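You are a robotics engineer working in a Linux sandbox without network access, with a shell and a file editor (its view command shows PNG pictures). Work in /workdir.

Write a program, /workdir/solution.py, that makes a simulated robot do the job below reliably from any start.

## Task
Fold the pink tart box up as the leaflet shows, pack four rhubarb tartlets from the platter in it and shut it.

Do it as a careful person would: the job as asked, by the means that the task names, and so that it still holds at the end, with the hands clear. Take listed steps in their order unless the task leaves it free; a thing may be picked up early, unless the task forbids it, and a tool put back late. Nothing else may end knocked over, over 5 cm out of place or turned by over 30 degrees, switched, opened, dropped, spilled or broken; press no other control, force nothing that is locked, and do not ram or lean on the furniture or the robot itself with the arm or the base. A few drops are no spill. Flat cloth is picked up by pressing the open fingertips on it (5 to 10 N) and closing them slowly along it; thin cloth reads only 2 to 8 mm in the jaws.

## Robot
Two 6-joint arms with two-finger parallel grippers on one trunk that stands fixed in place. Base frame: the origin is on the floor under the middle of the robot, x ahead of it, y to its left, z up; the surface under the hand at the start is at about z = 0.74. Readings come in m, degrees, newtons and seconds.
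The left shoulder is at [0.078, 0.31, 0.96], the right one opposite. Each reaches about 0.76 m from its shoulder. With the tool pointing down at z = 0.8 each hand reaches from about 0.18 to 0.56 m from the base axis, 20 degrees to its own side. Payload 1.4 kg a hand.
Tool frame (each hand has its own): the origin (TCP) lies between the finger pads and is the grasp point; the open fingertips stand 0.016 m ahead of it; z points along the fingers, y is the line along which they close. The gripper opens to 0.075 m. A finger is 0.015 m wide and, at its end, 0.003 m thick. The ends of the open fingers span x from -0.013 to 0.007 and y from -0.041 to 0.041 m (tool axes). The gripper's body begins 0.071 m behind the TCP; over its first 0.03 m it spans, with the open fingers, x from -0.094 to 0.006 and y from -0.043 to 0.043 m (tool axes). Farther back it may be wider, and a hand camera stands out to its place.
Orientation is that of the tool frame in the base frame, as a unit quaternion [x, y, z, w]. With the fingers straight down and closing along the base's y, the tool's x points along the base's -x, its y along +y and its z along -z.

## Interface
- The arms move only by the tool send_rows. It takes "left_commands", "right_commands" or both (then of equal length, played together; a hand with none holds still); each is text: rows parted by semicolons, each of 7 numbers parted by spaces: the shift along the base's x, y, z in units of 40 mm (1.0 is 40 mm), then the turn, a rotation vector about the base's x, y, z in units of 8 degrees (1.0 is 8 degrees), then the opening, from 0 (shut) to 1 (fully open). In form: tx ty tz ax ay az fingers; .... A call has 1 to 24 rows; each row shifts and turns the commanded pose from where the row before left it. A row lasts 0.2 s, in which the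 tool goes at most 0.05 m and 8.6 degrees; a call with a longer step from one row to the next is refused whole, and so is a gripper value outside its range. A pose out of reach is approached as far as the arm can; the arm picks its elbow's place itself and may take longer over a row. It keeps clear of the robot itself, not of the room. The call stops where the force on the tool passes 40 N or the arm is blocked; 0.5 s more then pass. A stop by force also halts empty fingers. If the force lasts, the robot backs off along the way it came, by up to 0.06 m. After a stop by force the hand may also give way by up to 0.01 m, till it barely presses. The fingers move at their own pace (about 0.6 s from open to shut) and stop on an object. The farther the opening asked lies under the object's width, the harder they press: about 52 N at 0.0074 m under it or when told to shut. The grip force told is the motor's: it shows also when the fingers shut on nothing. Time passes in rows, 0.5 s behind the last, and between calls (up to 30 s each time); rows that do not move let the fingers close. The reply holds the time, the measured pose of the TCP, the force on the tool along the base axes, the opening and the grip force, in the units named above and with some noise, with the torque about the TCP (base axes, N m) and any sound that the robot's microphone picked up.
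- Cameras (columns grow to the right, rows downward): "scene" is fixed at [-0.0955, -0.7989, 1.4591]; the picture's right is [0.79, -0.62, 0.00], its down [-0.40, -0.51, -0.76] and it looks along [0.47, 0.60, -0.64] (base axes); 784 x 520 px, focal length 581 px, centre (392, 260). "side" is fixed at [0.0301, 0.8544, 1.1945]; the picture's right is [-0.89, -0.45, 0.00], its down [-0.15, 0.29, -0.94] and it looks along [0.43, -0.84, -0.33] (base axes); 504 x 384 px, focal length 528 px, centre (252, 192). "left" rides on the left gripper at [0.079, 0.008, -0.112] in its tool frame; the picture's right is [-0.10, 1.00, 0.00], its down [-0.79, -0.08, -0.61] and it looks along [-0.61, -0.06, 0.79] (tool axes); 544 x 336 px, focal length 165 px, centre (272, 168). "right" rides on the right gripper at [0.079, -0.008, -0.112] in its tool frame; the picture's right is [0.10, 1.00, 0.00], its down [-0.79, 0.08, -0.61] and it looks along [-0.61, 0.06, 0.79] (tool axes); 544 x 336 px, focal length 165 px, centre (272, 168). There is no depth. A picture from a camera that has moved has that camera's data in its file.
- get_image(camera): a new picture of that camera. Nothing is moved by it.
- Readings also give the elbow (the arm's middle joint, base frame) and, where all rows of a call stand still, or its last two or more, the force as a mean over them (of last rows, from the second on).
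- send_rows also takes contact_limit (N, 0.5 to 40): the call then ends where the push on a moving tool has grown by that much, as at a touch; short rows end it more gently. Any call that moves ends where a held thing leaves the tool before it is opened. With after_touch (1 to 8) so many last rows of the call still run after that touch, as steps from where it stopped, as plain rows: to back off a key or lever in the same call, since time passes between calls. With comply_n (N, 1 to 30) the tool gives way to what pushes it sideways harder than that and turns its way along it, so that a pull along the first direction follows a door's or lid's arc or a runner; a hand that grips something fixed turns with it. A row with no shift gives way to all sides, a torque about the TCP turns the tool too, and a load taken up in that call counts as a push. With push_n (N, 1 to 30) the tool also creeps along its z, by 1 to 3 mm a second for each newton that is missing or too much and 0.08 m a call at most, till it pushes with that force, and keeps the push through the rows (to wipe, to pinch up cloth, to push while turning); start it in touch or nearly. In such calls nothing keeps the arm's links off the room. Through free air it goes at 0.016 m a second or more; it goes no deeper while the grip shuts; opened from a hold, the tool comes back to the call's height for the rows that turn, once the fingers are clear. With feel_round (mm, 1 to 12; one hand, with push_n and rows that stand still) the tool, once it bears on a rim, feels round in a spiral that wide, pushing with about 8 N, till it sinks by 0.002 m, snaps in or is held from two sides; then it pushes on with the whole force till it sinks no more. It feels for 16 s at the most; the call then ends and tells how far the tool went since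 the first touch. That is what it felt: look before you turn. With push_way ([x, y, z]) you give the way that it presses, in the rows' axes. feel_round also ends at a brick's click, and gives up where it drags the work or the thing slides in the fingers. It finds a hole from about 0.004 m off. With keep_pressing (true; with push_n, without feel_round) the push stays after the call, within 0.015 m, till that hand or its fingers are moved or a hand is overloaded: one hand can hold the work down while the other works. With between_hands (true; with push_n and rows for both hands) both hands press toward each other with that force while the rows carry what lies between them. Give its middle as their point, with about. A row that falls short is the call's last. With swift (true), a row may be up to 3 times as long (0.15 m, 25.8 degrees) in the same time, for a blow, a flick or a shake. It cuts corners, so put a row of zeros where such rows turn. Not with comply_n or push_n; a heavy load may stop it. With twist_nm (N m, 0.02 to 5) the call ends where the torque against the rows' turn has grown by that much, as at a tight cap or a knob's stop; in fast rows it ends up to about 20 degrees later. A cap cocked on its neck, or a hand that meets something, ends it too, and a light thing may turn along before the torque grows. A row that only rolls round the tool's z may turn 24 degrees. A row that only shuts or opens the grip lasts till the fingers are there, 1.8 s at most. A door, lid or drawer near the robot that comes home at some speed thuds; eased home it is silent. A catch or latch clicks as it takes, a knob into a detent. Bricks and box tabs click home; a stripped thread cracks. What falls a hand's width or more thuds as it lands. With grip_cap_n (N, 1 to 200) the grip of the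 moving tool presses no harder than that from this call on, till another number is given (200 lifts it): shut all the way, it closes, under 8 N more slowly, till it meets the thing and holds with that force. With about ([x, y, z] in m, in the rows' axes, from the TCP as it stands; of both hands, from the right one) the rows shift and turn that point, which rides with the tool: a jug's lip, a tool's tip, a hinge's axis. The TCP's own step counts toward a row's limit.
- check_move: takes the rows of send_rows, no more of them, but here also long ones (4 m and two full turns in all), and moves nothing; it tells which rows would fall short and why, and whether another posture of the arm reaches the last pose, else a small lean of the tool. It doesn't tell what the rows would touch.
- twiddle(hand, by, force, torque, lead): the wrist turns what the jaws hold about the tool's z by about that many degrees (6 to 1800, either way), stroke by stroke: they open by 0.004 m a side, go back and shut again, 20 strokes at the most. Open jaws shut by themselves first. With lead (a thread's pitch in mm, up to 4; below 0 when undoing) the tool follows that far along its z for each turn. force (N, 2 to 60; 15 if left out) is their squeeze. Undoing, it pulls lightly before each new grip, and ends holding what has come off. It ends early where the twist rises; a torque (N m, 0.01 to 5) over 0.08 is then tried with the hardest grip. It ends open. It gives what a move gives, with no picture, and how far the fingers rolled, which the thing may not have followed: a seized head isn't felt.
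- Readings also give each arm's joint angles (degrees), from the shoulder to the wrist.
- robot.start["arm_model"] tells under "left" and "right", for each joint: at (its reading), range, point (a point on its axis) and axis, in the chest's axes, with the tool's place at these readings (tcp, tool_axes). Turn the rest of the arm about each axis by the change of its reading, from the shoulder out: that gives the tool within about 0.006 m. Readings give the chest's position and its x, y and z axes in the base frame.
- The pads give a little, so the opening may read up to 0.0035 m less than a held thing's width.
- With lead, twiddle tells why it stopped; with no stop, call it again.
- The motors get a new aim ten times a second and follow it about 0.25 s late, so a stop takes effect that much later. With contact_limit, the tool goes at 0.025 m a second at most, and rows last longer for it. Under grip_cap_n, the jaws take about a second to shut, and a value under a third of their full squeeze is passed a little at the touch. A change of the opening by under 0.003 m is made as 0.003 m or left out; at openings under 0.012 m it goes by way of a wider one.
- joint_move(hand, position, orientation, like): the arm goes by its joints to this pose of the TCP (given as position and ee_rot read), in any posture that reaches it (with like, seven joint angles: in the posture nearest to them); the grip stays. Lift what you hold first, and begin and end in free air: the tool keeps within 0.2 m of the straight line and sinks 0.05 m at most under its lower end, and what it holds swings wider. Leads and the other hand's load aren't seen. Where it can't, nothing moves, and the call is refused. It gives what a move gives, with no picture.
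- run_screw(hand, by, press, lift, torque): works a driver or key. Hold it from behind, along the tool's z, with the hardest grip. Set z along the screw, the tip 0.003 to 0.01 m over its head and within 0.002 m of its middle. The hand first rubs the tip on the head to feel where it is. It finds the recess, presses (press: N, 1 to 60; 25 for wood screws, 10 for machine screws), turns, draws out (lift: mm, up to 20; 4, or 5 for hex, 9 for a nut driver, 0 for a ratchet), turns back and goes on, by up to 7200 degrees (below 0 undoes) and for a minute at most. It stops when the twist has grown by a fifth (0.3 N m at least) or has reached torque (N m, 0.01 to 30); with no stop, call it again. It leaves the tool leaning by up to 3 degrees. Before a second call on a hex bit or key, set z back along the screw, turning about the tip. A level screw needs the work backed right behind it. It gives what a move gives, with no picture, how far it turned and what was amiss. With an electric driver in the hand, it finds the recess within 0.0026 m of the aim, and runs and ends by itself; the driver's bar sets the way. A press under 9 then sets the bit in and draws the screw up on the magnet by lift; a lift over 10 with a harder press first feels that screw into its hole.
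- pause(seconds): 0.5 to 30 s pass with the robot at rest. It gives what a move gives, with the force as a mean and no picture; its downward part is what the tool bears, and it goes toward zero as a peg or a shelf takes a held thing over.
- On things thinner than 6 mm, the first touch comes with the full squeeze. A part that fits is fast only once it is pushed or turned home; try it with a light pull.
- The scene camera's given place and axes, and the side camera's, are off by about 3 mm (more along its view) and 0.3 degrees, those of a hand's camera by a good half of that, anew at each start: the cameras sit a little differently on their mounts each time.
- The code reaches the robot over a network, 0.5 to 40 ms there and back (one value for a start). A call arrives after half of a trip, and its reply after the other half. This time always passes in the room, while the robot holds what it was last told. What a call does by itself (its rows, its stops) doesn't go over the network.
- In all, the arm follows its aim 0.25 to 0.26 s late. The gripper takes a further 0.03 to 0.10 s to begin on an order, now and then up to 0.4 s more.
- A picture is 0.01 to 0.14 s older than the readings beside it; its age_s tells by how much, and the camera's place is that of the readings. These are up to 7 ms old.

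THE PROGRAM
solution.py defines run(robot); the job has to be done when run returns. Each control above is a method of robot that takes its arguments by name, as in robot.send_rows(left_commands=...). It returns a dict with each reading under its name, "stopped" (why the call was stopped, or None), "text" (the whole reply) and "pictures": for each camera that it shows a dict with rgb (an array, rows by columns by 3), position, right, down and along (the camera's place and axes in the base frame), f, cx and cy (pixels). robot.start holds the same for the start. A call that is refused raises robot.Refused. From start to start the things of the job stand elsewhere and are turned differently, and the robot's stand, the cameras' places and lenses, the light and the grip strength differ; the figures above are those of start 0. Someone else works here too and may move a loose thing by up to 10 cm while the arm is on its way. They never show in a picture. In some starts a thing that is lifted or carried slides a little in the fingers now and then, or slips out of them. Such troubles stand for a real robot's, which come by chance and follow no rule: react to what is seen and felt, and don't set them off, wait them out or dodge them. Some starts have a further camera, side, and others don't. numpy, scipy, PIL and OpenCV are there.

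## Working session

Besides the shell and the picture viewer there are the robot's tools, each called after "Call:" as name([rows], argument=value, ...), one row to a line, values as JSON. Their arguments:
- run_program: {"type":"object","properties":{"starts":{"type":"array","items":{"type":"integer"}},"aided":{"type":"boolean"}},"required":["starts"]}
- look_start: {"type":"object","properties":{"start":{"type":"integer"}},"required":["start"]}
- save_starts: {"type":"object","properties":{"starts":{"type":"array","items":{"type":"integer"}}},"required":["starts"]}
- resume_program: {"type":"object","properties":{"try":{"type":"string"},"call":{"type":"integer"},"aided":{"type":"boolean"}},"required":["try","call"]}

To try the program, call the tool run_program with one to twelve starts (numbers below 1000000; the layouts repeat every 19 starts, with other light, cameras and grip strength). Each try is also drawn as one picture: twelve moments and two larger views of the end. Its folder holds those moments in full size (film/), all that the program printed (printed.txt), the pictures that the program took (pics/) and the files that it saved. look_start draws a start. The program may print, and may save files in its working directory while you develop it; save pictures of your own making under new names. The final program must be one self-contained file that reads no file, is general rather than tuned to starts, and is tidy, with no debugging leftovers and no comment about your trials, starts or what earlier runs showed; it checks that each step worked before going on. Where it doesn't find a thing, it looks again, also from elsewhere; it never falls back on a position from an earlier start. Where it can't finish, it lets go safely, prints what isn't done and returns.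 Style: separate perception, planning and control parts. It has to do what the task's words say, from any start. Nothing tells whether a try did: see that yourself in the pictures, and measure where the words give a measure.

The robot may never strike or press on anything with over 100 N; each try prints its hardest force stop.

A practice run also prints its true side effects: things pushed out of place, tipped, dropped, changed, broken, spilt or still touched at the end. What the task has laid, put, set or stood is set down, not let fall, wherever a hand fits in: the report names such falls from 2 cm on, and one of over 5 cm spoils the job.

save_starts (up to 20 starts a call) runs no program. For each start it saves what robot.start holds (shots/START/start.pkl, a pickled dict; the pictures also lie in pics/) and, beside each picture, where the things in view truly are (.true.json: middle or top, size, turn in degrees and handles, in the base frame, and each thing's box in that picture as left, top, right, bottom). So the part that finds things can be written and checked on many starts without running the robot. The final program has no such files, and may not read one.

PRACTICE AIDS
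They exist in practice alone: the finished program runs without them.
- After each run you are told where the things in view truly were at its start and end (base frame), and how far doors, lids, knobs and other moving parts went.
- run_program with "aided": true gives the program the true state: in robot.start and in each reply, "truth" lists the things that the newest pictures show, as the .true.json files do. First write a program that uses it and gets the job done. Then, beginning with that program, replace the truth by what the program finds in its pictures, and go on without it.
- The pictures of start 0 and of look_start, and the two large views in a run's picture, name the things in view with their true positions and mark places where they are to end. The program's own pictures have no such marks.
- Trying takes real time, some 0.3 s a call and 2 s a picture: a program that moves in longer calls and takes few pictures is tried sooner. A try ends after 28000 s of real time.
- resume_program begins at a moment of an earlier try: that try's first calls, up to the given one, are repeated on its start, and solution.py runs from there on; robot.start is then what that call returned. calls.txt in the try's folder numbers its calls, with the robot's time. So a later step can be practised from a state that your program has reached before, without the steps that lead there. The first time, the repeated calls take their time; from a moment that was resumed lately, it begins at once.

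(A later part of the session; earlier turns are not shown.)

```bash
cd /workdir && ls && wc -l src/*.py exp/dev.py && cat mk.sh && cat src/a_geometry.py src/b_arm.py src/c_box.py
```

```text
__pycache__
cal16.pkl
ed.py
exp
fake.py
fits.pkl
lib.py
mk.sh
pics
runs
shots
show.py
solution.py
src
src_081
start0
t1.py
t10.py
t11.py
t12.py
t13.py
t14.py
t15.py
t16.py
t17.py
t18.py
t2.py
t20.py
t21.py
t22.py
t23.py
t24.py
t25.py
t26.py
t27.py
t3.py
t4.py
t5.py
t6.py
t7.py
t8.py
t9.py
t_dim.py
t_kin.py
true_poses.pkl
v
vp.py
    83 src/a_geometry.py
   132 src/b_arm.py
   101 src/c_box.py
    65 src/d_vision.py
   112 src/d_vision2.py
   169 src/d_vision3.py
    53 src/d_vision4.py
   284 src/e_plan.py
   339 src/e_plan2.py
   234 src/f_control.py
   207 src/g_moves.py
   211 src/h_folds.py
   117 src/i_job.py
   114 exp/dev.py
  2221 total
#!/bin/sh
cd /workdir; cat src/*.py exp/dev.py exp/$1.py > solution.py; python3 -m py_compile solution.py
"""Fold the pink tart box, pack four tartlets in it and shut it."""
import copy
import itertools
import re

import cv2
import numpy as np
from scipy.spatial.transform import Rotation

# =====================================================================================
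# Geometry and models
# =====================================================================================

X, Y, Z = np.eye(3)


def unit(v):
    v = np.asarray(v, float)
    return v / (np.linalg.norm(v, axis=-1, keepdims=True) + 1e-12)


def length(v):
    return np.linalg.norm(v, axis=-1)


def turn(vector):
    """Rotation matrix of a rotation vector (radians)."""
    return cv2.Rodrigues(np.asarray(vector, float))[0]


def turn_deg(axis, degrees):
    return turn(unit(axis) * np.radians(degrees))


def turn_vector(matrix):
    return Rotation.from_matrix(matrix[:3, :3]).as_rotvec()


def pose(rotation=None, position=(0, 0, 0)):
    result = np.eye(4)
    if rotation is not None:
        result[:3, :3] = rotation
    result[:3, 3] = position
    return result


def inverse(frame):
    return pose(frame[:3, :3].T, -frame[:3, :3].T @ frame[:3, 3])


def apply(frames, points):
    """Map one point, or rows of points, by a pose or by each of a stack of poses."""
    points = np.asarray(points, float)
    if points.ndim == 1:
        return frames[..., :3, :3] @ points + frames[..., :3, 3]
    return points @ np.swapaxes(frames[..., :3, :3], -1, -2) + frames[..., None, :3, 3]


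def shifted(frame, shift):
    return pose(frame[:3, :3], frame[:3, 3] + shift)


def about(point, axis, degrees):
    """The motion that turns about a line; many angles give a stack of motions."""
    (x, y, z), angle = unit(axis), np.radians(degrees)[..., None, None]
    screw = np.array([[0, -z, y, 0], [z, 0, -x, 0], [-y, x, 0, 0], [0, 0, 0, 0]])
    screw[:3, 3] = -screw[:3, :3] @ point
    return np.eye(4) + np.sin(angle) * screw + (1 - np.cos(angle)) * (screw @ screw)


def difference(a, b):
    """Shift and rotation vector that lead from pose a to pose b."""
    return np.r_[b[:3, 3] - a[:3, 3], turn_vector(b[:3, :3] @ a[:3, :3].T)]


def moved(frame, step):
    return pose(turn(step[3:]) @ frame[:3, :3], frame[:3, 3] + step[:3])


def heading(degrees):
    return np.array([np.cos(np.radians(degrees)), np.sin(np.radians(degrees)), 0.0])


FULL_OPEN = 0.075
TIP = 0.016
TIPS, PALM = TIP * Z, np.array([-0.09, 0, -0.066])


class Arm:
    """Kinematics of one arm, from the robot's own arm model. Angles are in radians."""
    JOINTS = [0, 1, 3, 4, 5, 6]
    SQUARE = np.radians([0, 0, 90, 90, 90, 0])
    STIFFNESS = np.array([80, 80, 80, 10, 10, 10.0])

    def __init__(self, model, chest):
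        self.low, self.high = np.radians(model["range"])[self.JOINTS].T
        self.zero = np.radians(model["at"])[self.JOINTS]
        self.points = apply(chest, model["point"])[self.JOINTS]
        self.axes = unit(np.array(model["axis"])[self.JOINTS] @ chest[:3, :3].T)
        axes = Rotation.from_matrix(np.array(model["tool_axes"]).T).as_matrix()
        self.tool = chest @ pose(axes, model["tcp"])
        self.stand = np.eye(4)
        self.tool, self.points, self.axes = self.chain(self.SQUARE)
        self.zero = self.SQUARE
        self.wrist = np.r_[self.points[5, :2], self.points[4, 2]]

    def displaced(self, motion, offsets):
        """This arm on a displaced stand, its joints off their readings by `offsets`."""
        arm = copy.copy(self)
        arm.stand = motion
        arm.low, arm.high = self.low + np.maximum(offsets, 0), self.high + np.minimum(offsets, 0)
        return arm

    def links(self, q):
        """Motion of each link from the square posture; q may be a stack of postures."""
        motions = [self.stand]
        for j in range(6):
            angle = np.degrees(q[..., j] - self.zero[j])
            motions.append(motions[-1] @ about(self.points[j], self.axes[j], angle))
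        return motions[1:]

    def forward(self, q):
        return self.links(q)[5] @ self.tool

    def chain(self, q):
        """Tool pose, and a point and the axis of each joint."""
        links = self.links(q)
        return (links[5] @ self.tool, np.array([apply(m, p) for m, p in zip(links, self.points)]),
                np.array([m[:3, :3] @ a for m, a in zip(links, self.axes)]))

    def jacobian(self, q):
        tool, points, axes = self.chain(q)
        return tool, np.vstack([np.cross(axes, tool[:3, 3] - points).T, axes.T])

    def solve(self, tools):
        """Postures for tool poses, and the degrees left to the nearest limit (< 0: none)."""
        motion = inverse(self.stand) @ tools @ inverse(self.tool)
        foot, shoulder, elbow, knuckle = self.points[:4]
        wrist = apply(motion, self.wrist) - foot
        azimuth = np.arctan2(wrist[..., 1], wrist[..., 0])
        m = about(foot, Z, -np.degrees(azimuth)) @ motion
        pitch = np.arctan2(m[..., 0, 2], m[..., 2, 2])
        sway = -np.arcsin(np.clip(m[..., 1, 2], -1, 1))
        roll = np.arctan2(m[..., 1, 0], m[..., 1, 1])
        upper, fore, last = length([elbow - shoulder, knuckle - elbow, self.wrist - knuckle])
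        out = length(wrist[..., :2]) + last * np.sin(pitch) - (shoulder - foot)[0]
        up = wrist[..., 2] + last * np.cos(pitch) - (shoulder - foot)[2]
        span, rise = np.hypot(out, up), np.arctan2(up, out)
        first, second = (np.arccos(np.clip((a * a + span ** 2 - b * b) / (2 * a * span), -1, 1))
                         for a, b in ((upper, fore), (fore, upper)))
        lean = np.pi / 2 - rise - first
        dip = second - rise + np.arcsin((knuckle - elbow)[2] / fore)
        q = self.SQUARE + np.stack([azimuth * self.axes[0, 2], lean, dip - lean, pitch - dip,
                                    sway * self.axes[4, 0], roll * self.axes[5, 2]], -1)
        stretch = first + second - 0.2 - 10 * np.maximum(0, span - upper - fore)
        return q, np.degrees(np.minimum(np.minimum(q - self.low, self.high - q).min(-1), stretch))

    def weight_torques(self, q):
        """Rough torque (N m) of the arm's own weight on each joint."""
        tool, points, axes = self.chain(q)
        centres = [points[0], points[1:3].mean(0), points[2:4].mean(0), points[4],
                   points[5] - 0.03 * tool[:3, 2], points[5] + 0.05 * tool[:3, 2]]
        weights = np.array([0, 14, 10, 4.5, 4, 8.0])
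        levers = [weights[j:] @ (centres[j:] - points[j]) for j in range(6)]
        return (axes * np.cross(levers, -Z)).sum(1)

    def strain(self, q, force, at=TIPS):
        """How far the aim has to lie beyond a posture for a point of the tool to push with a force."""
        links = self.links(q)
        tip = apply(links[5] @ self.tool, at)
        torques = [(m[..., :3, :3] @ axis * np.cross(tip - apply(m, point), force)).sum(-1)
                   for m, point, axis in zip(links, self.points, self.axes)]
        return np.stack(torques, -1) / self.STIFFNESS

    def balls(self, q, width):
        """Centres and radii of balls that cover the arm and its gripper."""
        links = self.links(q)
        shoulder, elbow, knuckle = self.points[1:4]
        crook, motor = elbow + (0.05, 0, 0.055), self.wrist + 0.06 * X
        parts = [(1, beads(shoulder, elbow, 0.05, 0.055, 6)),
                 (2, beads(crook, knuckle, 0.045, 0.04, 6)),
                 (3, beads(self.wrist - 0.01 * X, motor, 0.038, 0.038, 3)),
                 (3, beads(knuckle, motor + 0.03 * Z, 0.03, 0.03, 2))]
        parts = [(apply(links[j], b[:, :3]), b[:, 3]) for j, b in parts]
        parts.append((gripper_centres(links[5] @ self.tool, width), GRIPPER[:, 3]))
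        return np.concatenate([c for c, _ in parts], -2), np.concatenate([r for _, r in parts])


def beads(start, end, first_radius, last_radius, count):
    return np.linspace([*start, first_radius], [*end, last_radius], count)


def gripper_balls():
    """The shut gripper as balls in the tool frame, and the finger (-1, 0, 1) of each."""
    body = np.vstack(
        [beads((-0.044, 0, -0.135), (-0.044, 0, -0.11), 0.033, 0.033, 2),
         beads((0.0, 0, -0.128), (0.055, 0, -0.123), 0.014, 0.014, 3),
         [(0.085, 0, -0.12, 0.024)]]
        + [beads((x, -0.034, -0.074), (x, 0.034, -0.074), 0.018, 0.018, 3)
           for x in (-0.081, -0.044, -0.008)])
    finger = np.vstack(
        [beads((0.0, 0.002, 0.0145), (-0.007, 0.002, 0.0145), 0.002, 0.002, 2),
         beads((-0.001, 0.003, 0.006), (-0.004, 0.012, -0.044), 0.004, 0.012, 5),
         beads((-0.013, 0.003, 0.006), (-0.05, 0.011, -0.042), 0.004, 0.011, 5),
         [(-0.083, 0.014, -0.06, 0.013)]])
    balls = np.vstack([body, finger, finger * (1, -1, 1, 1)])
    return balls, np.repeat([0, 1, -1], [len(body), len(finger), len(finger)])


def gripper_centres(tools, width):
    return apply(tools, GRIPPER[:, :3] + np.multiply.outer(width, np.outer(FINGER_SIDE, Y / 2)))


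GRIPPER, FINGER_SIDE = gripper_balls()

# The die-cut of the box. Box frame: origin in the middle of the floor panel, y toward the
# rolled front wall, z up. The "near" side is at -x, the "far" side at +x.
CARD = 0.003
WALL = 0.0505
SIDE_X, EAR_Y, END_Y = 0.0865, 0.0882, 0.0916
TOP_Y, INNER_Y, TAB_Y = 0.1418, 0.1487, 0.1965
WING_X, WING_EDGE, FLAP_Y, FLAP_EDGE = 0.0825, 0.1228, 0.3145, 0.3555


class Panel:
    """A stiff convex piece of the blank; a positive angle folds it up and inward."""

    def __init__(self, parent, pivot, outward, outline):
        self.parent = parent
        self.pivot = np.array([*pivot, 0.0])
        self.outward = np.array([*outward, 0.0])
        self.axis = np.cross(self.outward, Z)
        outline = np.array(outline, float)
        if cv2.contourArea(outline.astype(np.float32), oriented=True) < 0:
            outline = outline[::-1]
        self.outline = np.c_[outline, np.zeros(len(outline))]
        self.edges = np.roll(self.outline, -1, 0) - self.outline
        self.normals = np.cross(unit(self.edges), Z)
        self.offsets = (self.normals * self.outline).sum(1)
        self.depth = ((self.outline - self.pivot) @ self.outward).max()

    def outside_by(self, points):
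        return (points @ self.normals.T - self.offsets).max(-1)


def die_cut():
    def both(half):
        return half + [(-x, y) for x, y in reversed(half)]

    rim = SIDE_X + WALL
    panels = {
        "floor": Panel(None, (0, 0), (1, 0), both([(SIDE_X, -END_Y), (SIDE_X, END_Y)])),
        "front": Panel("floor", (0, END_Y), (0, 1), both([(SIDE_X, END_Y), (SIDE_X, TOP_Y)])),
        "top": Panel("front", (0, TOP_Y), (0, 1), both([(0.0833, TOP_Y), (0.0833, INNER_Y)])),
        "inner": Panel("top", (0, INNER_Y), (0, 1), both([(0.0833, INNER_Y), (0.0818, TAB_Y)])),
        "back": Panel("floor", (0, -END_Y), (0, -1), both([(SIDE_X, -END_Y), (SIDE_X, -TOP_Y)])),
        "lid": Panel("back", (0, -TOP_Y), (0, -1), both([(WING_X, -TOP_Y), (WING_X, -FLAP_Y)])),
        "flap": Panel("lid", (0, -FLAP_Y), (0, -1), both([(0.0765, -FLAP_Y), (0.066, -FLAP_EDGE)])),
    }
    for name, s in (("near", -1), ("far", 1)):
        def mirrored(points):
            return [(s * x, y) for x, y in points]

        panels[name] = Panel("floor", (s * SIDE_X, 0), (s, 0), mirrored(
            [(SIDE_X, -EAR_Y), (rim, -EAR_Y), (rim, EAR_Y), (SIDE_X, EAR_Y)]))
        for end, e, tip in (("front", 1, 0.1472), ("back", -1, 0.1447)):
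            panels[f"{name} {end} ear"] = Panel(name, (s * 0.112, e * EAR_Y), (0, e), mirrored(
                [(0.0888, e * EAR_Y), (0.135, e * EAR_Y), (0.135, e * (tip - 0.02)),
                 (0.1255, e * tip), (0.0888, e * tip)]))
        panels[f"{name} wing"] = Panel("lid", (s * WING_X, -0.228), (s, 0), mirrored(
            [(WING_X, -0.1465), (0.0963, -0.1548), (0.1089, -0.1687), (WING_EDGE, -0.194),
             (WING_EDGE, -0.291), (WING_X, -0.307)]))
    return panels


PANELS = die_cut()
NAMES = list(PANELS)
# The inner wall with the narrow top strip, whose two creases bend like one.
ROLL = Panel("front", (0, TOP_Y + 0.002), (0, 1), PANELS["inner"].outline[:, :2])
LOCKED = {"near": 89, "far": 89, "front": 90, "top": 86, "inner": 93, "near front ear": 90, "far front ear": 90}


def rest_angle(degrees):
    """Where a crease comes to rest after it has been held at an angle."""
    return 0.645 * (degrees - 12)


def lineage(name):
    """The creases between a panel and the floor."""
    return [] if name == "floor" else [name] + lineage(PANELS[name].parent)


def slope_of(name, angles):
    """How far a panel with a level hinge is turned up from the table."""
    return sum(angles[n] for n in lineage(name) if PANELS[n].axis @ PANELS[name].axis > 0.5)


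def panel_frames(angles):
    """For each panel, the map from the flat blank to the box frame."""
    frames = {"floor": np.eye(4)}
    for name in NAMES[1:]:
        panel = PANELS[name]
        frames[name] = frames[panel.parent] @ about(panel.pivot, panel.axis, angles.get(name, 0))
    return frames


def box_distance(points, frames, names=NAMES):
    """Distance of points (box frame) from the card."""
    result = np.inf
    for name in names:
        local = apply(inverse(frames[name]), points)
        beside = np.maximum(PANELS[name].outside_by(local), 0)
        result = np.minimum(result, np.hypot(beside, local[..., 2]))
    return result - CARD / 2
```

```bash
cd /workdir && cat src/d_vision.py src/d_vision2.py src/d_vision3.py src/d_vision4.py
```

```text
# =====================================================================================
# Perception
# =====================================================================================

TABLE = 0.74
PINK = 0.1


class Picture:
    """An image with its pinhole camera; `frame` is the camera's pose in the base frame."""

    def __init__(self, data):
        self.rgb = np.asarray(data["rgb"])
        axes = np.array([data["right"], data["down"], data["along"]], float).T
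        self.frame = pose(Rotation.from_matrix(axes).as_matrix(), data["position"])
        self.focal = data["f"]
        self.centre = np.array([data["cx"], data["cy"]], float)
        smooth = cv2.GaussianBlur(self.rgb.astype(np.float32), (0, 0), 0.7)
        red, green, blue = np.moveaxis(smooth, -1, 0)
        self.grey = smooth.mean(-1)
        self.magenta = 0.42 * red + 0.58 * blue - green
        self.pink = self.magenta / (self.grey + 25)
        self.robot = np.zeros_like(self.grey)

    def hide(self, centres, radii, frame):
        """Note where balls round the robot's parts hide the scene."""
        height, width = self.grey.shape
        rays = unit(self.rays(np.stack(np.meshgrid(np.arange(1.5, width, 4), np.arange(1.5, height, 4)), -1), frame))
        offsets = centres - frame[:3, 3]
        apart = length(offsets) > radii + 0.008
        mask = (rays @ offsets[apart].T > np.sqrt(length(offsets[apart]) ** 2 - radii[apart] ** 2)).any(-1)
        self.robot = cv2.resize(mask.astype(np.float32), (width, height))

    def project(self, points, frame=None):
        local = apply(inverse(self.frame if frame is None else frame), points)
        return self.centre + self.focal * local[..., :2] / np.maximum(local[..., 2:], 1e-3)

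    def rays(self, pixels, frame=None):
        local = (np.asarray(pixels) - self.centre) / self.focal
        local = np.concatenate([local, np.ones_like(local[..., :1])], -1)
        return local @ (self.frame if frame is None else frame)[:3, :3].T

    def shows(self, pixels, border=2):
        height, width = self.grey.shape
        return ((pixels >= border) & (pixels <= (width - 1 - border, height - 1 - border))).all(-1)


def sample(image, pixels):
    pixels = np.asarray(pixels, np.float32)
    grid = pixels if pixels.ndim == 3 else pixels[None]
    values = cv2.remap(image, grid, None, cv2.INTER_LINEAR, borderMode=cv2.BORDER_REPLICATE)
    return values if pixels.ndim == 3 else values[0]


def cast(frames, origin, rays):
    """Index of the first panel on each ray (-1 for none) and its depth."""
    depth, hit = np.full(len(rays), np.inf), np.full(len(rays), -1)
    for index, name in enumerate(NAMES):
        start, way = apply(inverse(frames[name]), origin), rays @ frames[name][:3, :3]
        t = (np.sign(start[2]) * CARD / 2 - start[2]) / (way[:, 2] + 1e-12)
        found = (t > 0) & (t < depth) & (PANELS[name].outside_by(start + t[:, None] * way) < 0)
        depth[found], hit[found] = t[found], index
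    return hit, depth


def rim_samples(spacing=0.005):
    """Points along the outline of each panel with their outward normals (flat blank)."""
    result = {}
    for name, panel in PANELS.items():
        points, normals = [], []
        for corner, edge, normal in zip(panel.outline, panel.edges, panel.normals):
            count = max(1, int(np.linalg.norm(edge) / spacing))
            points += [corner + edge * (i + 0.5) / count for i in range(count)]
            normals += [normal] * count
        points, normals = np.array(points), np.array(normals)
        beyond = points + 0.0003 * normals
        crease = np.any([p.outside_by(beyond) < 0 for p in PANELS.values()], 0)
        result[name] = points, normals, crease
    return result


RIMS = rim_samples()
CARRIES = np.array([[crease in lineage(name) for crease in NAMES] for name in NAMES])


class Edges:
    """The edges of the box that a camera (pose in the box frame) should see: its outline, where
    the pink ends, and the cut rims in front of other card, which show as lines without pink."""

    def __init__(self, picture, camera, angles):
        self.picture, self.camera = picture, camera
        self.frames = panel_frames(angles)
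        eye = camera[:3, 3]
        parts = []
        for index, name in enumerate(NAMES):
            frame = self.frames[name]
            points, normals, crease = RIMS[name]
            face = np.sign(apply(inverse(frame), eye)[2]) * CARD / 2 * Z
            parts.append((apply(frame, points + face), apply(frame, points - face), normals @ frame[:3, :3].T,
                          np.cross(Z, normals) @ frame[:3, :3].T, crease, np.full(len(points), index)))
        points, behind, outward, along, crease, panel = map(np.concatenate, zip(*parts))
        pixels = picture.project(points, camera)
        across = unit((picture.project(points + 1e-4 * along, camera) - pixels)[:, ::-1] * (1, -1))
        across *= np.sign(((picture.project(points + 1e-3 * outward, camera) - pixels) * across).sum(1))[:, None]
        width = ((picture.project(behind, camera) - pixels) * across).sum(1)
        depth = (points - eye) @ camera[:3, 2]
        inside, _ = cast(self.frames, eye, picture.rays(pixels - 1.5 * across, camera))
        close, close_depth = cast(self.frames, eye, picture.rays(pixels + 1.5 * across, camera))
        beyond, beyond_depth = cast(self.frames, eye, picture.rays(pixels + 5 * across, camera))
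        outline = (close < 0) & (beyond < 0)
        rim = ~crease & (width > 0.8) & (beyond >= 0) & (beyond_depth > depth)
        seen = picture.shows(pixels, 4) & (depth > 0.03) & (inside == panel)
        seen &= (close_depth > depth - 0.004) & (outline | rim)
        self.points, self.pixels, self.across = points[seen], pixels[seen], across[seen]
        self.panel, self.outline, self.width = panel[seen], outline[seen], width[seen]

    def match(self, reach):
        """How many pixels outward each edge is seen, whether it is seen, and whether it should be."""
        if len(self.pixels) == 0:
            return np.zeros(0), np.zeros(0, bool), np.zeros(0, bool)
        steps = np.arange(-reach - 3, reach + 3.01, 0.5)
        middles = self.pixels + (~self.outline * self.width / 2)[:, None] * self.across
        line = middles[:, None] + steps[:, None] * self.across[:, None]
        pink, hidden = sample(self.picture.pink, line), sample(self.picture.robot, line) > 0.5
        before, middle, after = pink[:, :-12], pink[:, 6:-6], pink[:, 12:]
        ends = (after < -0.02) | ((after < np.minimum(0.1, 0.45 * before)) & ~hidden[:, 12:])
        goes_on = (after > PINK) & ~hidden[:, 6:-6]
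        outline = self.outline[:, None]
        strength = np.where(outline, pink[:, 4:-8] - pink[:, 8:-4], 2 * (np.minimum(before, after) - middle))
        fits = (before > PINK) & np.where(outline, ends, goes_on) & self.picture.shows(line[:, 6:-6])
        score = strength * fits * (1 - 0.5 * (steps[6:-6] / reach) ** 2)
        best = np.clip(score.argmax(1), 1, score.shape[1] - 2)
        rows = np.arange(len(best))
        a, b, c = (strength[rows, best + k] for k in (-1, 0, 1))
        fine = np.clip(0.5 * (a - c) / np.minimum(a - 2 * b + c, -1e-6), -1, 1)
        return steps[6:-6][best] + 0.5 * fine, score[rows, best] > 0.04, ~hidden[:, len(steps) // 2 + 6]

    def support(self):
        """How many more edges are seen where they should be than are missing."""
        offset, found, due = self.match(2)
        found &= np.abs(offset) < 1.5
        return found.sum() - 0.5 * (due & ~found).sum()

    def slopes(self):
        """Pixels outward for a twist of the box (m, rad) and for each crease (rad)."""
        rotation = self.camera[:3, :3]
        local = (self.points - self.camera[:3, 3]) @ rotation
        gradient = np.c_[self.across, -(self.across * local[:, :2]).sum(1) / local[:, 2]]
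        gradient = (gradient * self.picture.focal / local[:, 2:]) @ rotation.T
        twist = np.c_[gradient, np.cross(self.points, gradient)]
        screws = []
        for name in NAMES:
            axis = self.frames[name][:3, :3] @ PANELS[name].axis
            screws.append(np.r_[np.cross(apply(self.frames[name], PANELS[name].pivot), axis), axis])
        return twist, twist @ np.array(screws).T * CARRIES[self.panel]


BORDERS = [np.linspace(p.outline, p.outline + p.edges, 5, endpoint=False, axis=1).reshape(-1, 3) for p in PANELS.values()]


def cover(picture, cameras, angles):
    """For some camera poses (box frame), the pink that the box would cover less the other background."""
    frames, scores = panel_frames(angles), []
    points = np.vstack([apply(frames[name], border) for name, border in zip(NAMES, BORDERS)])
    ends = np.cumsum([0] + [len(border) for border in BORDERS])
    weights = np.where(picture.pink > PINK, 1, picture.robot - 1)[::4, ::4]
    for camera in cameras:
        pixels = np.round(picture.project(points, camera) * 2).astype(np.int32)
        ahead = (points - camera[:3, 3]) @ camera[:3, 2] > 0.01
        mask = np.zeros(weights.shape, np.uint8)
        for a, b in zip(ends, ends[1:]):
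            if ahead[a:b].any():
                cv2.fillConvexPoly(mask, pixels[a:b][ahead[a:b]], 1, shift=3)
        scores.append(np.vdot(mask, weights))
    return np.array(scores) / ((weights > 0).sum() + 300)


SIDES = ("left", "right")


def camera_mount(side):
    """Nominal pose of a hand camera in its tool frame."""
    s = 1 if side == "left" else -1
    axes = [[-0.0974 * s, 0.9953, 0], [-0.787, -0.077 * s, -0.6121], [-0.6092, -0.0597 * s, 0.7908]]
    return pose(Rotation.from_matrix(np.array(axes).T).as_matrix(), [0.079, 0.0077 * s, -0.112])


def twist_map(axes, centre):
    """Twists about the origin for shifts along, and turns about, `axes` at `centre`."""
    return np.block([[axes, np.cross(centre, axes.T).T], [np.zeros((3, 3)), axes]])


class Tracker:
    """A Kalman filter over the box (place, creases) and the errors of arms and cameras."""
    PASSING = np.radians([0.1, 0.1, 0.1, 0.15, 0.15, 0.15])
    RESTING = np.array([0.0003, 0.002, 0.002])

    def __init__(self, arms):
        self.arms = arms
        rad = np.radians
        blocks = {"place": (0, [0.1, 0.1, 0.5]), "rest": (0, self.RESTING),
                  "creases": (0, np.full(len(NAMES), 1e-3))}
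        for side in SIDES:
            blocks[side, "foot"] = 0, [0.02, 0.006, 0.008, *rad([0.7, 0.9, 0.2])]
            blocks[side, "zero"] = 0, rad([0.5, 0.9, 0.9, 3.5, 1.5, 2.5])
            blocks[side, "play"] = -rad([0.17, 0.11, 0.05, 0.1, 0.09, 0.02]), rad([0.04] * 6)
            blocks[side, "sag"] = rad([0, 0.06, 0.04, 0.5, 0.7, 0]), rad([0.03] * 3 + [0.25] * 3)
            blocks[side, "passing"] = 0, self.PASSING
            blocks[side, "mount"] = 0, [0.0013] * 3 + [0.0025] * 3
        for camera in ("scene", "side"):
            blocks[camera, "mount"] = 0, [0.003, 0.003, 0.006] + [0.005] * 3
        self.at, mean, spread = {}, [], []
        for key, (value, sigma) in blocks.items():
            self.at[key] = np.arange(len(mean), len(mean) + len(sigma))
            mean += list(np.broadcast_to(value, len(sigma)))
            spread += list(sigma)
        self.state, self.covariance = np.array(mean, float), np.diag(np.square(spread))
        for side in SIDES:
            self.bound_tool_error(side)

    def bound_tool_error(self, side):
        """Whatever the joints' errors, the tool is read to within a centimetre or so."""
        tool, slope = self.tool(side, np.radians([0, 25, 100, 55, 90, 0]), np.zeros(6))
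        slope = (twist_map(np.eye(3), -tool[:3, 3]) @ slope)[:3]
        cross = self.covariance @ slope.T
        self.covariance -= cross @ np.linalg.solve(slope @ cross + 0.008 ** 2 * np.eye(3), cross.T)

    def __getitem__(self, key):
        return self.state[self.at[key]]

    @property
    def box(self):
        (x, y, yaw), (z, roll, pitch) = self["place"], self["rest"]
        return pose(turn([roll, pitch, 0]) @ turn(Z * yaw), [x, y, TABLE + CARD / 2 + z])

    @property
    def angles(self):
        return dict(zip(NAMES, np.degrees(self["creases"])))

    def reset(self, index, value, sigma):
        self.state[index] = value
        self.covariance[index, :] = self.covariance[:, index] = 0
        self.covariance[index, index] = np.square(sigma)

    def expect_box(self, place=None, shift=0.003):
        """The box may have moved by about `shift`, from where it was or from `place`."""
        index = self.at["place"]
        if place is not None:
            self.state[index] = place
        self.covariance[index, index] += np.square([shift, shift, 8 * shift])
        self.reset(self.at["rest"], 0, self.RESTING)

    def expect_crease(self, name, degrees=None, sigma=10):
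        degrees = self.angles[name] if degrees is None else degrees
        self.reset(self.at["creases"][NAMES.index(name)], np.radians(degrees), np.radians(sigma))

    def expect_creases(self, angles, sigma):
        for name, degrees in angles.items():
            self.expect_crease(name, degrees, sigma)

    def doubt(self, *names):
        """These creases are being worked on and may end at any angle."""
        self.expect_creases({name: None for name in names}, 40)

    def crease_sigma(self, name):
        index = self.at["creases"][NAMES.index(name)]
        return np.degrees(np.sqrt(self.covariance[index, index]))

    def arm_moved(self, side, change):
        """What a picture told about an arm's passing error fades as the arm moves."""
        index = self.at[side, "passing"]
        keep = np.exp(-np.abs(change).max() / np.radians(25))
        self.state[index] *= keep
        self.covariance[index, :] *= keep
        self.covariance[:, index] *= keep
        self.covariance[index, index] += (1 - keep ** 2) * self.PASSING ** 2

    def joint_error(self, side, q, direction):
        """True joint angles less the motors' readings."""
        return (self[side, "zero"] + self[side, "passing"] + self[side, "play"] * direction
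                + self[side, "sag"] * self.arms[side].weight_torques(q))

    def arm(self, side):
        """An arm as it truly stands."""
        foot, arm = self[side, "foot"], self.arms[side]
        centre = arm.points[0]
        motion = pose(turn(foot[3:]), centre + foot[:3]) @ pose(None, -centre)
        return arm.displaced(motion, self[side, "zero"])

    def tool(self, side, q, direction):
        """A tool's true pose for motor readings, and its twist for each entry of the state."""
        arm, slope = self.arm(side), np.zeros((6, len(self.state)))
        tool, jac = arm.jacobian(q + self.joint_error(side, q, direction))
        jac = twist_map(np.eye(3), tool[:3, 3]) @ jac
        slope[:, self.at[side, "foot"]] = twist_map(np.eye(3), arm.points[0])
        slope[:, self.at[side, "zero"]] = slope[:, self.at[side, "passing"]] = jac
        slope[:, self.at[side, "play"]] = jac * direction
        slope[:, self.at[side, "sag"]] = jac * arm.weight_torques(q)
        return tool, slope

    def camera(self, picture):
        """A picture's true camera pose, and its twist for each entry of the state."""
        name, frame, slope = picture.name, picture.frame, np.zeros((6, len(self.state)))
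        if name in SIDES:
            tool, slope = self.tool(name, *picture.joints[name])
            frame = tool @ camera_mount(name)
        mount = self[name, "mount"]
        frame = frame @ pose(turn(mount[3:]), mount[:3])
        slope[:, self.at[name, "mount"]] = twist_map(frame[:3, :3], frame[:3, 3])
        return frame, slope

    def view(self, picture):
        """The camera in the box frame, and the box's apparent twist for each entry."""
        frame, slope = self.camera(picture)
        box = self.box
        own = twist_map(np.eye(3), box[:3, 3])
        slope = -slope
        slope[:, self.at["place"]], slope[:, self.at["rest"]] = own[:, [0, 1, 5]], own[:, 2:5]
        back = inverse(box)
        return back @ frame, twist_map(back[:3, :3], back[:3, 3]) @ slope

    def update(self, pictures, reaches=(12, 8, 5, 3, 2)):
        """Fit the model's edges to the pictures. Returns the share of edges that fit."""
        prior, information = self.state.copy(), np.linalg.inv(self.covariance)
        for reach in reaches:
            parts = []
            for picture in pictures:
                camera, slope = self.view(picture)
                edges = Edges(picture, camera, self.angles)
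                twist, creases = edges.slopes()
                slope = twist @ slope
                slope[:, self.at["creases"]] = creases
                parts.append((slope, *edges.match(reach)))
            slope, offset, found, due = map(np.concatenate, zip(*parts))
            step = np.zeros(len(prior))
            for scale in (2, 3, 4, 4):
                weight = found / (1 + ((offset - slope @ step) * scale / reach) ** 2) / (0.7 * reach)
                normal = information + (slope.T * weight) @ slope
                step = np.linalg.solve(
                    normal, (slope.T * weight) @ offset + information @ (prior - self.state))
            self.state = self.state + step
        self.covariance = np.linalg.inv(normal)
        found &= np.abs(offset - slope @ step) < 1.2
        return found.sum() / ((found | due).sum() + 10)


TART_RADIUS, TART_HEIGHT, PLATTER = 0.0275, 0.023, 0.008


class Plan:
    """A grid over a level rectangle, onto which pictures are rectified."""

    def __init__(self, low, high, step):
        self.low, self.step = np.array(low[:2]), step
        axes = [np.arange(a, b, step) for a, b in zip(low[:2], high[:2])]
        self.points = np.stack(np.meshgrid(*axes), -1)

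    def pixels(self, picture, frame, height):
        """Where a picture shows each grid point at a height, and whether it does."""
        points = np.dstack([self.points, np.full(self.points.shape[:2], height)])
        pixels = np.clip(picture.project(points, frame), -9, 9999)
        return pixels, picture.shows(pixels)

    def disc(self, radius, hole=-1.0):
        span = np.arange(-int(radius / self.step), int(radius / self.step) + 1) * self.step
        distance = np.hypot(*np.meshgrid(span, span))
        return ((distance <= radius) & (distance > hole)).astype(np.uint8)

    def share(self, mask, radius, hole=-1.0):
        """The share of a disc or ring round each grid point that a mask covers."""
        disc = self.disc(radius, hole)
        return cv2.filter2D(mask.astype(np.float32), -1, disc / disc.sum(), borderType=cv2.BORDER_CONSTANT)


def find_tartlets(picture, frame, base, low=(0.1, -0.6), high=(0.8, 0.6)):
    """Middles of the bottoms of the tartlets that stand at a height: red sticks in a ring of pastry."""
    plan = Plan(low, high, 0.0015)
    pixels, shown = plan.pixels(picture, frame, base + TART_HEIGHT)
    red, green, blue = np.moveaxis(sample(picture.rgb, pixels).astype(np.float32) + 8, -1, 0)
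    fruit = np.clip((red / green - 1.45) / 0.4, 0, 1) * (green - blue < 0.35 * (red - green)) * shown
    pastry = np.clip((green / blue - 1.15) / 0.4, 0, 1) * (red > green) * shown
    sticks, crust = plan.share(fruit, 0.018), plan.share(pastry, 0.0265, 0.0225)
    likely = (sticks - plan.share(fruit, 0.026, 0.022) > 0.15) & (crust > 0.45)
    score = likely * (1 + sticks + crust - 0.7 * plan.share(pastry, 0.0325, 0.0285))
    found = []
    while score.max() > 0:
        centre = plan.points.reshape(-1, 2)[score.argmax()]
        found.append([*centre, base])
        score[length(plan.points - centre) < 0.045] = 0
    return np.reshape(found, (-1, 3))


def tart_distance(points, spots):
    """Distance of points from the nearest of some tartlets."""
    offsets = points[..., None, :] - spots
    beside = np.maximum(length(offsets[..., :2]) - TART_RADIUS, 0)
    return np.hypot(beside, np.maximum(offsets[..., 2] - TART_HEIGHT, 0)).min(-1, initial=1.0)
```

```bash
cd /workdir && cat src/e_plan.py
```

```text
# =====================================================================================
# Planning
# =====================================================================================

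DOWN = np.diag([-1.0, 1.0, -1.0])
PLATE_CENTRE, PLATE_HALF = np.array([0, 0, 0.87]), np.array([0.15, 0.43, 0.03])
FINGER_BALLS = np.count_nonzero(FINGER_SIDE)


class Stuck(Exception):
    """A step cannot be done as things stand."""


def joint_path(arm, start, end, speed=1.0):
    """A smooth line in joint space, one posture a row."""
    frames = arm.forward(np.linspace(start, end, 6))
    steps = np.array([difference(a, b) for a, b in zip(frames, frames[1:])])
    rows = 5 * max(length(steps[:, :3]).max() / 0.04, length(steps[:, 3:]).max() / 0.13) / speed
    pace = np.cumsum([0.5] + [1.0] * int(rows) + [0.5, 0.2])
    return [start + (end - start) * t for t in pace / pace[-1]]


def line(start, end, step=0.01, degrees=6.0):
    """Tool poses on a straight line, without the first."""
    change = difference(start, end)
    count = 1 + int(max(length(change[:3]) / step, np.degrees(length(change[3:])) / degrees))
    return [moved(start, change * (i + 1) / count) for i in range(count)]


def tool_at(rotation, point, on_tool=(-0.0035, 0, TIP)):
    """The tool pose that puts a point of the tool on a point in space."""
    return pose(rotation, np.asarray(point) - rotation @ np.asarray(on_tool, float))


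def backed(tool, distance):
    return shifted(tool, -distance * tool[:3, 2])


def upright_tool(closing):
    """Rotation of a tool that points down and closes along a level direction."""
    return np.array([np.cross(closing, -Z), closing, -Z]).T


def leaning(yaw, lean):
    """Rotation of a tool that points `lean` degrees off straight down, toward a heading."""
    return turn_deg(Z, yaw) @ DOWN @ turn_deg(Y, -lean)


def fingertip(rotation, width=0.0, toward=Z):
    """In the tool frame, the lower corner of the end of the finger on one side."""
    return np.array([-0.0035 - 0.0055 * np.clip(10 * rotation[2, 0], -1, 1),
                     np.sign(rotation[:, 1] @ toward) * width / 2, TIP])


def placed(x, y, yaw):
    return pose(turn(Z * yaw), [x, y, TABLE + CARD / 2])


class Stroke:
    """One way to do a step: the poses (box frame) that a hand has to reach."""
    kind, steadied = "grip", None

    def __init__(self, side, cost=0.0, touches=(), **details):
        self.side, self.cost, self.touches = side, cost, list(touches)
        self.__dict__.update(details)

    def through(self, tools, width=FULL_OPEN, push=0.0):
        """Set the poses, with the opening and the downward push at each."""
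        self.tools = np.array(tools)
        self.width, self.push = (np.broadcast_to(value, len(self.tools)) for value in (width, push))
        return self


class Step:
    """The strokes that can do a step, and those with which the other hand can steady the box."""

    def __init__(self, angles, strokes, holders=None):
        self.strokes = clear_of_card(strokes, angles)
        self.holders = holders and clear_of_card(holders, angles)


def clear_of_card(strokes, angles):
    """The strokes in which the gripper meets no standing panel but those it is meant to."""
    frames = panel_frames(angles)
    standing = [n for n in NAMES if apply(frames[n], PANELS[n].outline)[:, 2].max() > 0.01]

    def clear(stroke):
        names = [n for n in standing if n not in stroke.touches]
        centres = gripper_centres(stroke.tools, stroke.width)
        return np.min(box_distance(centres, frames, names) - GRIPPER[:, 3]) > 0

    return [stroke for stroke in strokes if clear(stroke)]


def gap(balls, others):
    """Least distance between two sets of balls; the first may be a stack of sets."""
    (centres, radii), (other_centres, other_radii) = balls, others
    squares = ((centres ** 2).sum(-1)[..., None] + (other_centres ** 2).sum(-1)
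               - 2 * centres @ other_centres.T)
    return (np.sqrt(np.abs(squares)) - radii[:, None] - other_radii).min((-1, -2))


def merged(centres, radii):
    return centres.reshape(-1, 3), np.resize(radii, centres.size // 3)


class Planner:
    """Chooses strokes, places for the box and free paths. Room below 0 is too little."""
    PLACES = np.array(list(itertools.product(
        np.arange(0.28, 0.47, 0.02), np.arange(-0.39, -0.05, 0.03), np.radians(np.arange(-40, 33, 8)))))
    BORNE = np.array([(x, y, 0) for x in (-0.06, 0.06) for y in (0.08, -0.2)])
    SPARE = 0.35

    def __init__(self, tracker, table):
        self.tracker, self.table = tracker, table
        self.random = np.random.default_rng(0)

    def bodies(self, side, q, width):
        """An arm as balls: where it truly is, and where the robot's own keep-out takes it to be."""
        tracker = self.tracker
        return (tracker.arm(side).balls(q, width),
                tracker.arms[side].balls(q - tracker[side, "zero"], width))

    def room(self, side, q, width, beside=None, aim=False, picking=False):
        """Spare distance of an arm from the robot, the table and what stands on it."""
        true, read = self.bodies(side, q, width)
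        centres, radii = read[0][..., 3:, :], read[1][3:]
        plate = length(np.maximum(np.abs(centres - PLATE_CENTRE) - PLATE_HALF, 0)) - 0.02
        rooms = [(np.minimum(plate, length(centres[..., :2]) - 0.06) - radii).min(-1)]
        if beside is not None:
            rooms.append(gap(read, beside[1]) - 0.008)
        if not aim:
            centres, radii = true
            rooms.append((self.table.distance(centres) - 0.01 - radii)[..., :-FINGER_BALLS if picking else None].min(-1))
            rooms.append((centres[..., 2] - radii)[..., :-FINGER_BALLS].min(-1) - TABLE - CARD)
            if beside is not None:
                rooms.append(gap(true, beside[0]) - 0.004)
        return np.min(rooms, 0)

    def aims(self, stroke, q):
        """The aims that give a stroke's push in its postures."""
        return q + self.tracker.arm(stroke.side).strain(q, -np.outer(stroke.push, Z))

    def rate(self, stroke, boxes, beside=None):
        """How comfortable (up to 1) a stroke is with the box at each of some poses."""
        q, margin = self.tracker.arm(stroke.side).solve(boxes[:, None] @ stroke.tools)
        score = np.minimum((margin.min(1) - 2) / 8, 1)
        score[np.abs(np.diff(q, axis=1)).max((1, 2), initial=0) > 2] = -9
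        fit = score > 0
        if fit.any():
            q = q[fit]
            room = self.room(stroke.side, q, stroke.width, beside, picking=stroke.kind == "pick")
            if stroke.push.any():
                room = np.minimum(
                    room, self.room(stroke.side, self.aims(stroke, q), stroke.width, beside, True))
            score[fit] = np.minimum(score[fit], room.min(1) / 0.015)
        return score

    def obstacle(self, side, q, aims, width):
        """An arm in some postures as one obstacle for the other."""
        return (merged(*self.bodies(side, q, width)[0]),
                merged(*self.bodies(side, np.array([q, aims]), width)[1]))

    def standing(self, hand):
        return self.obstacle(hand.side, hand.q, hand.q + hand.aim - hand.motors, hand.width)

    def sweep(self, stroke, box):
        q = self.tracker.arm(stroke.side).solve(box @ stroke.tools)[0]
        part = slice(stroke.steadied)
        return self.obstacle(stroke.side, q[part], self.aims(stroke, q)[part], stroke.width[part])

    def ranked(self, strokes, box, beside=None, spare=0.0):
        """The possible strokes, best first."""
        rates = [(self.rate(stroke, box[None], beside)[0], stroke) for stroke in strokes]
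        return [s for rate, s in sorted(rates, key=lambda r: r[1].cost - r[0]) if rate > spare]

    def choose(self, step, box, spare=0.0):
        """The best stroke of a step and its holder, or None."""
        strokes = self.ranked(step.strokes, box, spare=spare)
        if step.holders is None:
            return (strokes[0], None) if strokes else None
        holders = self.ranked(step.holders, box, spare=spare)
        for stroke in strokes[:10]:
            others = [holder for holder in holders if holder.side != stroke.side]
            for holder in self.ranked(others, box, self.sweep(stroke, box), spare):
                return stroke, holder
        return None

    def free_places(self):
        """The places (x, y, yaw) to which the box can slide, and what is bad about each."""
        now, frames = self.tracker["place"], panel_frames(self.tracker.angles)
        rim = np.vstack([apply(frames[name], RIMS[name][0][::6]) for name in NAMES])
        places = np.vstack([now, self.PLACES])
        ways = np.array([[placed(*p) for p in np.linspace(now, place, 6)] for place in places])
        clear = self.table.distance(apply(ways, rim)).min(-1)
        borne = self.table.support(apply(ways[:, -1], self.BORNE)).min(-1)
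        free = (clear.min(1) >= min(clear[0, 0], 0.015) - 0.003) & (clear[:, -1] > 0.015) & (borne > -0.04)
        free[0] = True
        cost = length((places - now) * (1, 1, 0.2)) - 25 * np.minimum(borne, 0)
        cost[1:] += 0.3
        return places[free], cost[free]

    def best_place(self, steps):
        """A pose of the box that suits the first step and, if it can, those that follow."""
        places, cost = self.free_places()
        boxes = np.array([placed(*place) for place in places])
        gains, parts = [], []
        for k, step in enumerate(steps):
            groups = [step.strokes, step.holders or []]
            rates = [np.reshape([self.rate(s, boxes) for s in group], (-1, len(boxes))) for group in groups]
            gain = np.zeros(len(boxes))
            for stroke, rate in zip(step.strokes, rates[0]):
                others = [holder.side != stroke.side for holder in groups[1]]
                if step.holders is not None:
                    rate = np.minimum(rate, rates[1][others].max(0, initial=0))
                gain = np.maximum(gain, (rate > self.SPARE) * (2 + rate - stroke.cost))
            gains.append((gain + 20 * (gain > 0) * (k == 0)) * 0.8 ** k)
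            parts.append([list(zip(group, rate)) for group, rate in zip(groups, rates)])
        gains, checked = np.array(gains), set()
        while True:
            score = (gains * np.cumprod(gains > 0, 0)).sum(0) - cost
            best = score.argmax()
            if gains[0, best] == 0:
                raise Stuck("there is no place on the table where the hands can do it")
            if best in checked:
                return boxes[best]
            checked.add(best)
            for k, step in enumerate(steps):
                if step.holders is not None and gains[:k + 1, best].all():
                    part = copy.copy(step)
                    part.strokes, part.holders = (
                        [s for s, rate in group if rate[best] > self.SPARE] for group in parts[k])
                    if not self.choose(part, boxes[best], self.SPARE):
                        gains[k] *= np.minimum(1, 0.9 + 2 * length((places - places[best]) * (1, 0.5, 0.15)))
                        gains[k, best] = 0

    def transfer(self, tartlet, spot):
        """The best pair of strokes that takes a tartlet to a spot in the box, or None."""
        box = self.tracker.box
        picks = self.ranked(pick_strokes(apply(inverse(box), tartlet)), box, spare=0.2)
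        step = pack_step(self.tracker.angles, spot, {(pick.side, pick.lean) for pick in picks})
        for place in self.ranked(step.strokes, box, spare=0.1):
            same = [pick for pick in picks if (pick.side, pick.lean) == (place.side, place.lean)]
            for pick in sorted(same, key=lambda pick: abs(pick.yaw - place.yaw))[:6]:
                way = Stroke(pick.side, kind="pick").through(line(pick.tools[0], place.tools[0], 0.05, 15))
                if self.rate(way, box[None])[0] > 0:
                    return pick, place
        return None

    def route(self, side, start, end, width, beside):
        """Postures to go by, on a way that keeps clear of everything."""
        arm, to_box, frames = self.tracker.arm(side), inverse(self.tracker.box), panel_frames(self.tracker.angles)

        def room(q):
            centres, radii = arm.balls(q, width)
            card = (box_distance(apply(to_box, centres), frames) - radii).min(-1)
            low = (centres[..., 2] - radii).min(-1) - TABLE
            return np.min([self.room(side, q, width, beside) + 0.015, card, low], 0)

        def lack(q):
            """The most by which a path is short of its due room, which grows away from both ends."""
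            tips, rooms = apply(arm.forward(q), TIPS), room(q)
            due = np.minimum(*(rooms[k] - 0.003 + 0.2 * length(tips - tips[k]) for k in (0, -1)))
            return (np.minimum(due, 0.025) - rooms).max(0), rooms

        least, best = lack(np.linspace(start, end, 40))[0], [end]
        for spread in (0.15, 0.3, 0.5, 0.8):
            if least <= 0:
                break
            offsets = spread * (self.random.normal(size=(60, 1, 6)) * 0.6 + (0, -0.6, -0.3, 0.5, 0, 0))
            offsets = offsets + 0.25 * spread * self.random.normal(size=(60, 2, 6))
            vias = np.clip(np.linspace(start, end, 7)[[1, 5]] + offsets, arm.low + 0.1, arm.high - 0.1)
            legs = [(start, vias[:, 0]), (vias[:, 0], vias[:, 1]), (vias[:, 1], end)]
            q = np.concatenate([np.linspace(a, b, n) for (a, b), n in zip(legs, (10, 20, 10))])
            lacks, rooms = lack(q)
            lacks = np.maximum(lacks, 0) + (np.abs(arm.solve(arm.forward(q))[0] - q).max((0, 2)) > 0.05)
            k = (20 * np.minimum(rooms, 0.04).mean(0) - 0.3 * length(offsets[:, 0]) - 1000 * lacks).argmax()
            if lacks[k] < least:
                least, best = lacks[k], [*vias[k], end]
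        if least > 0.015:
            raise Stuck("there is no free way for the arm")
        return best
```

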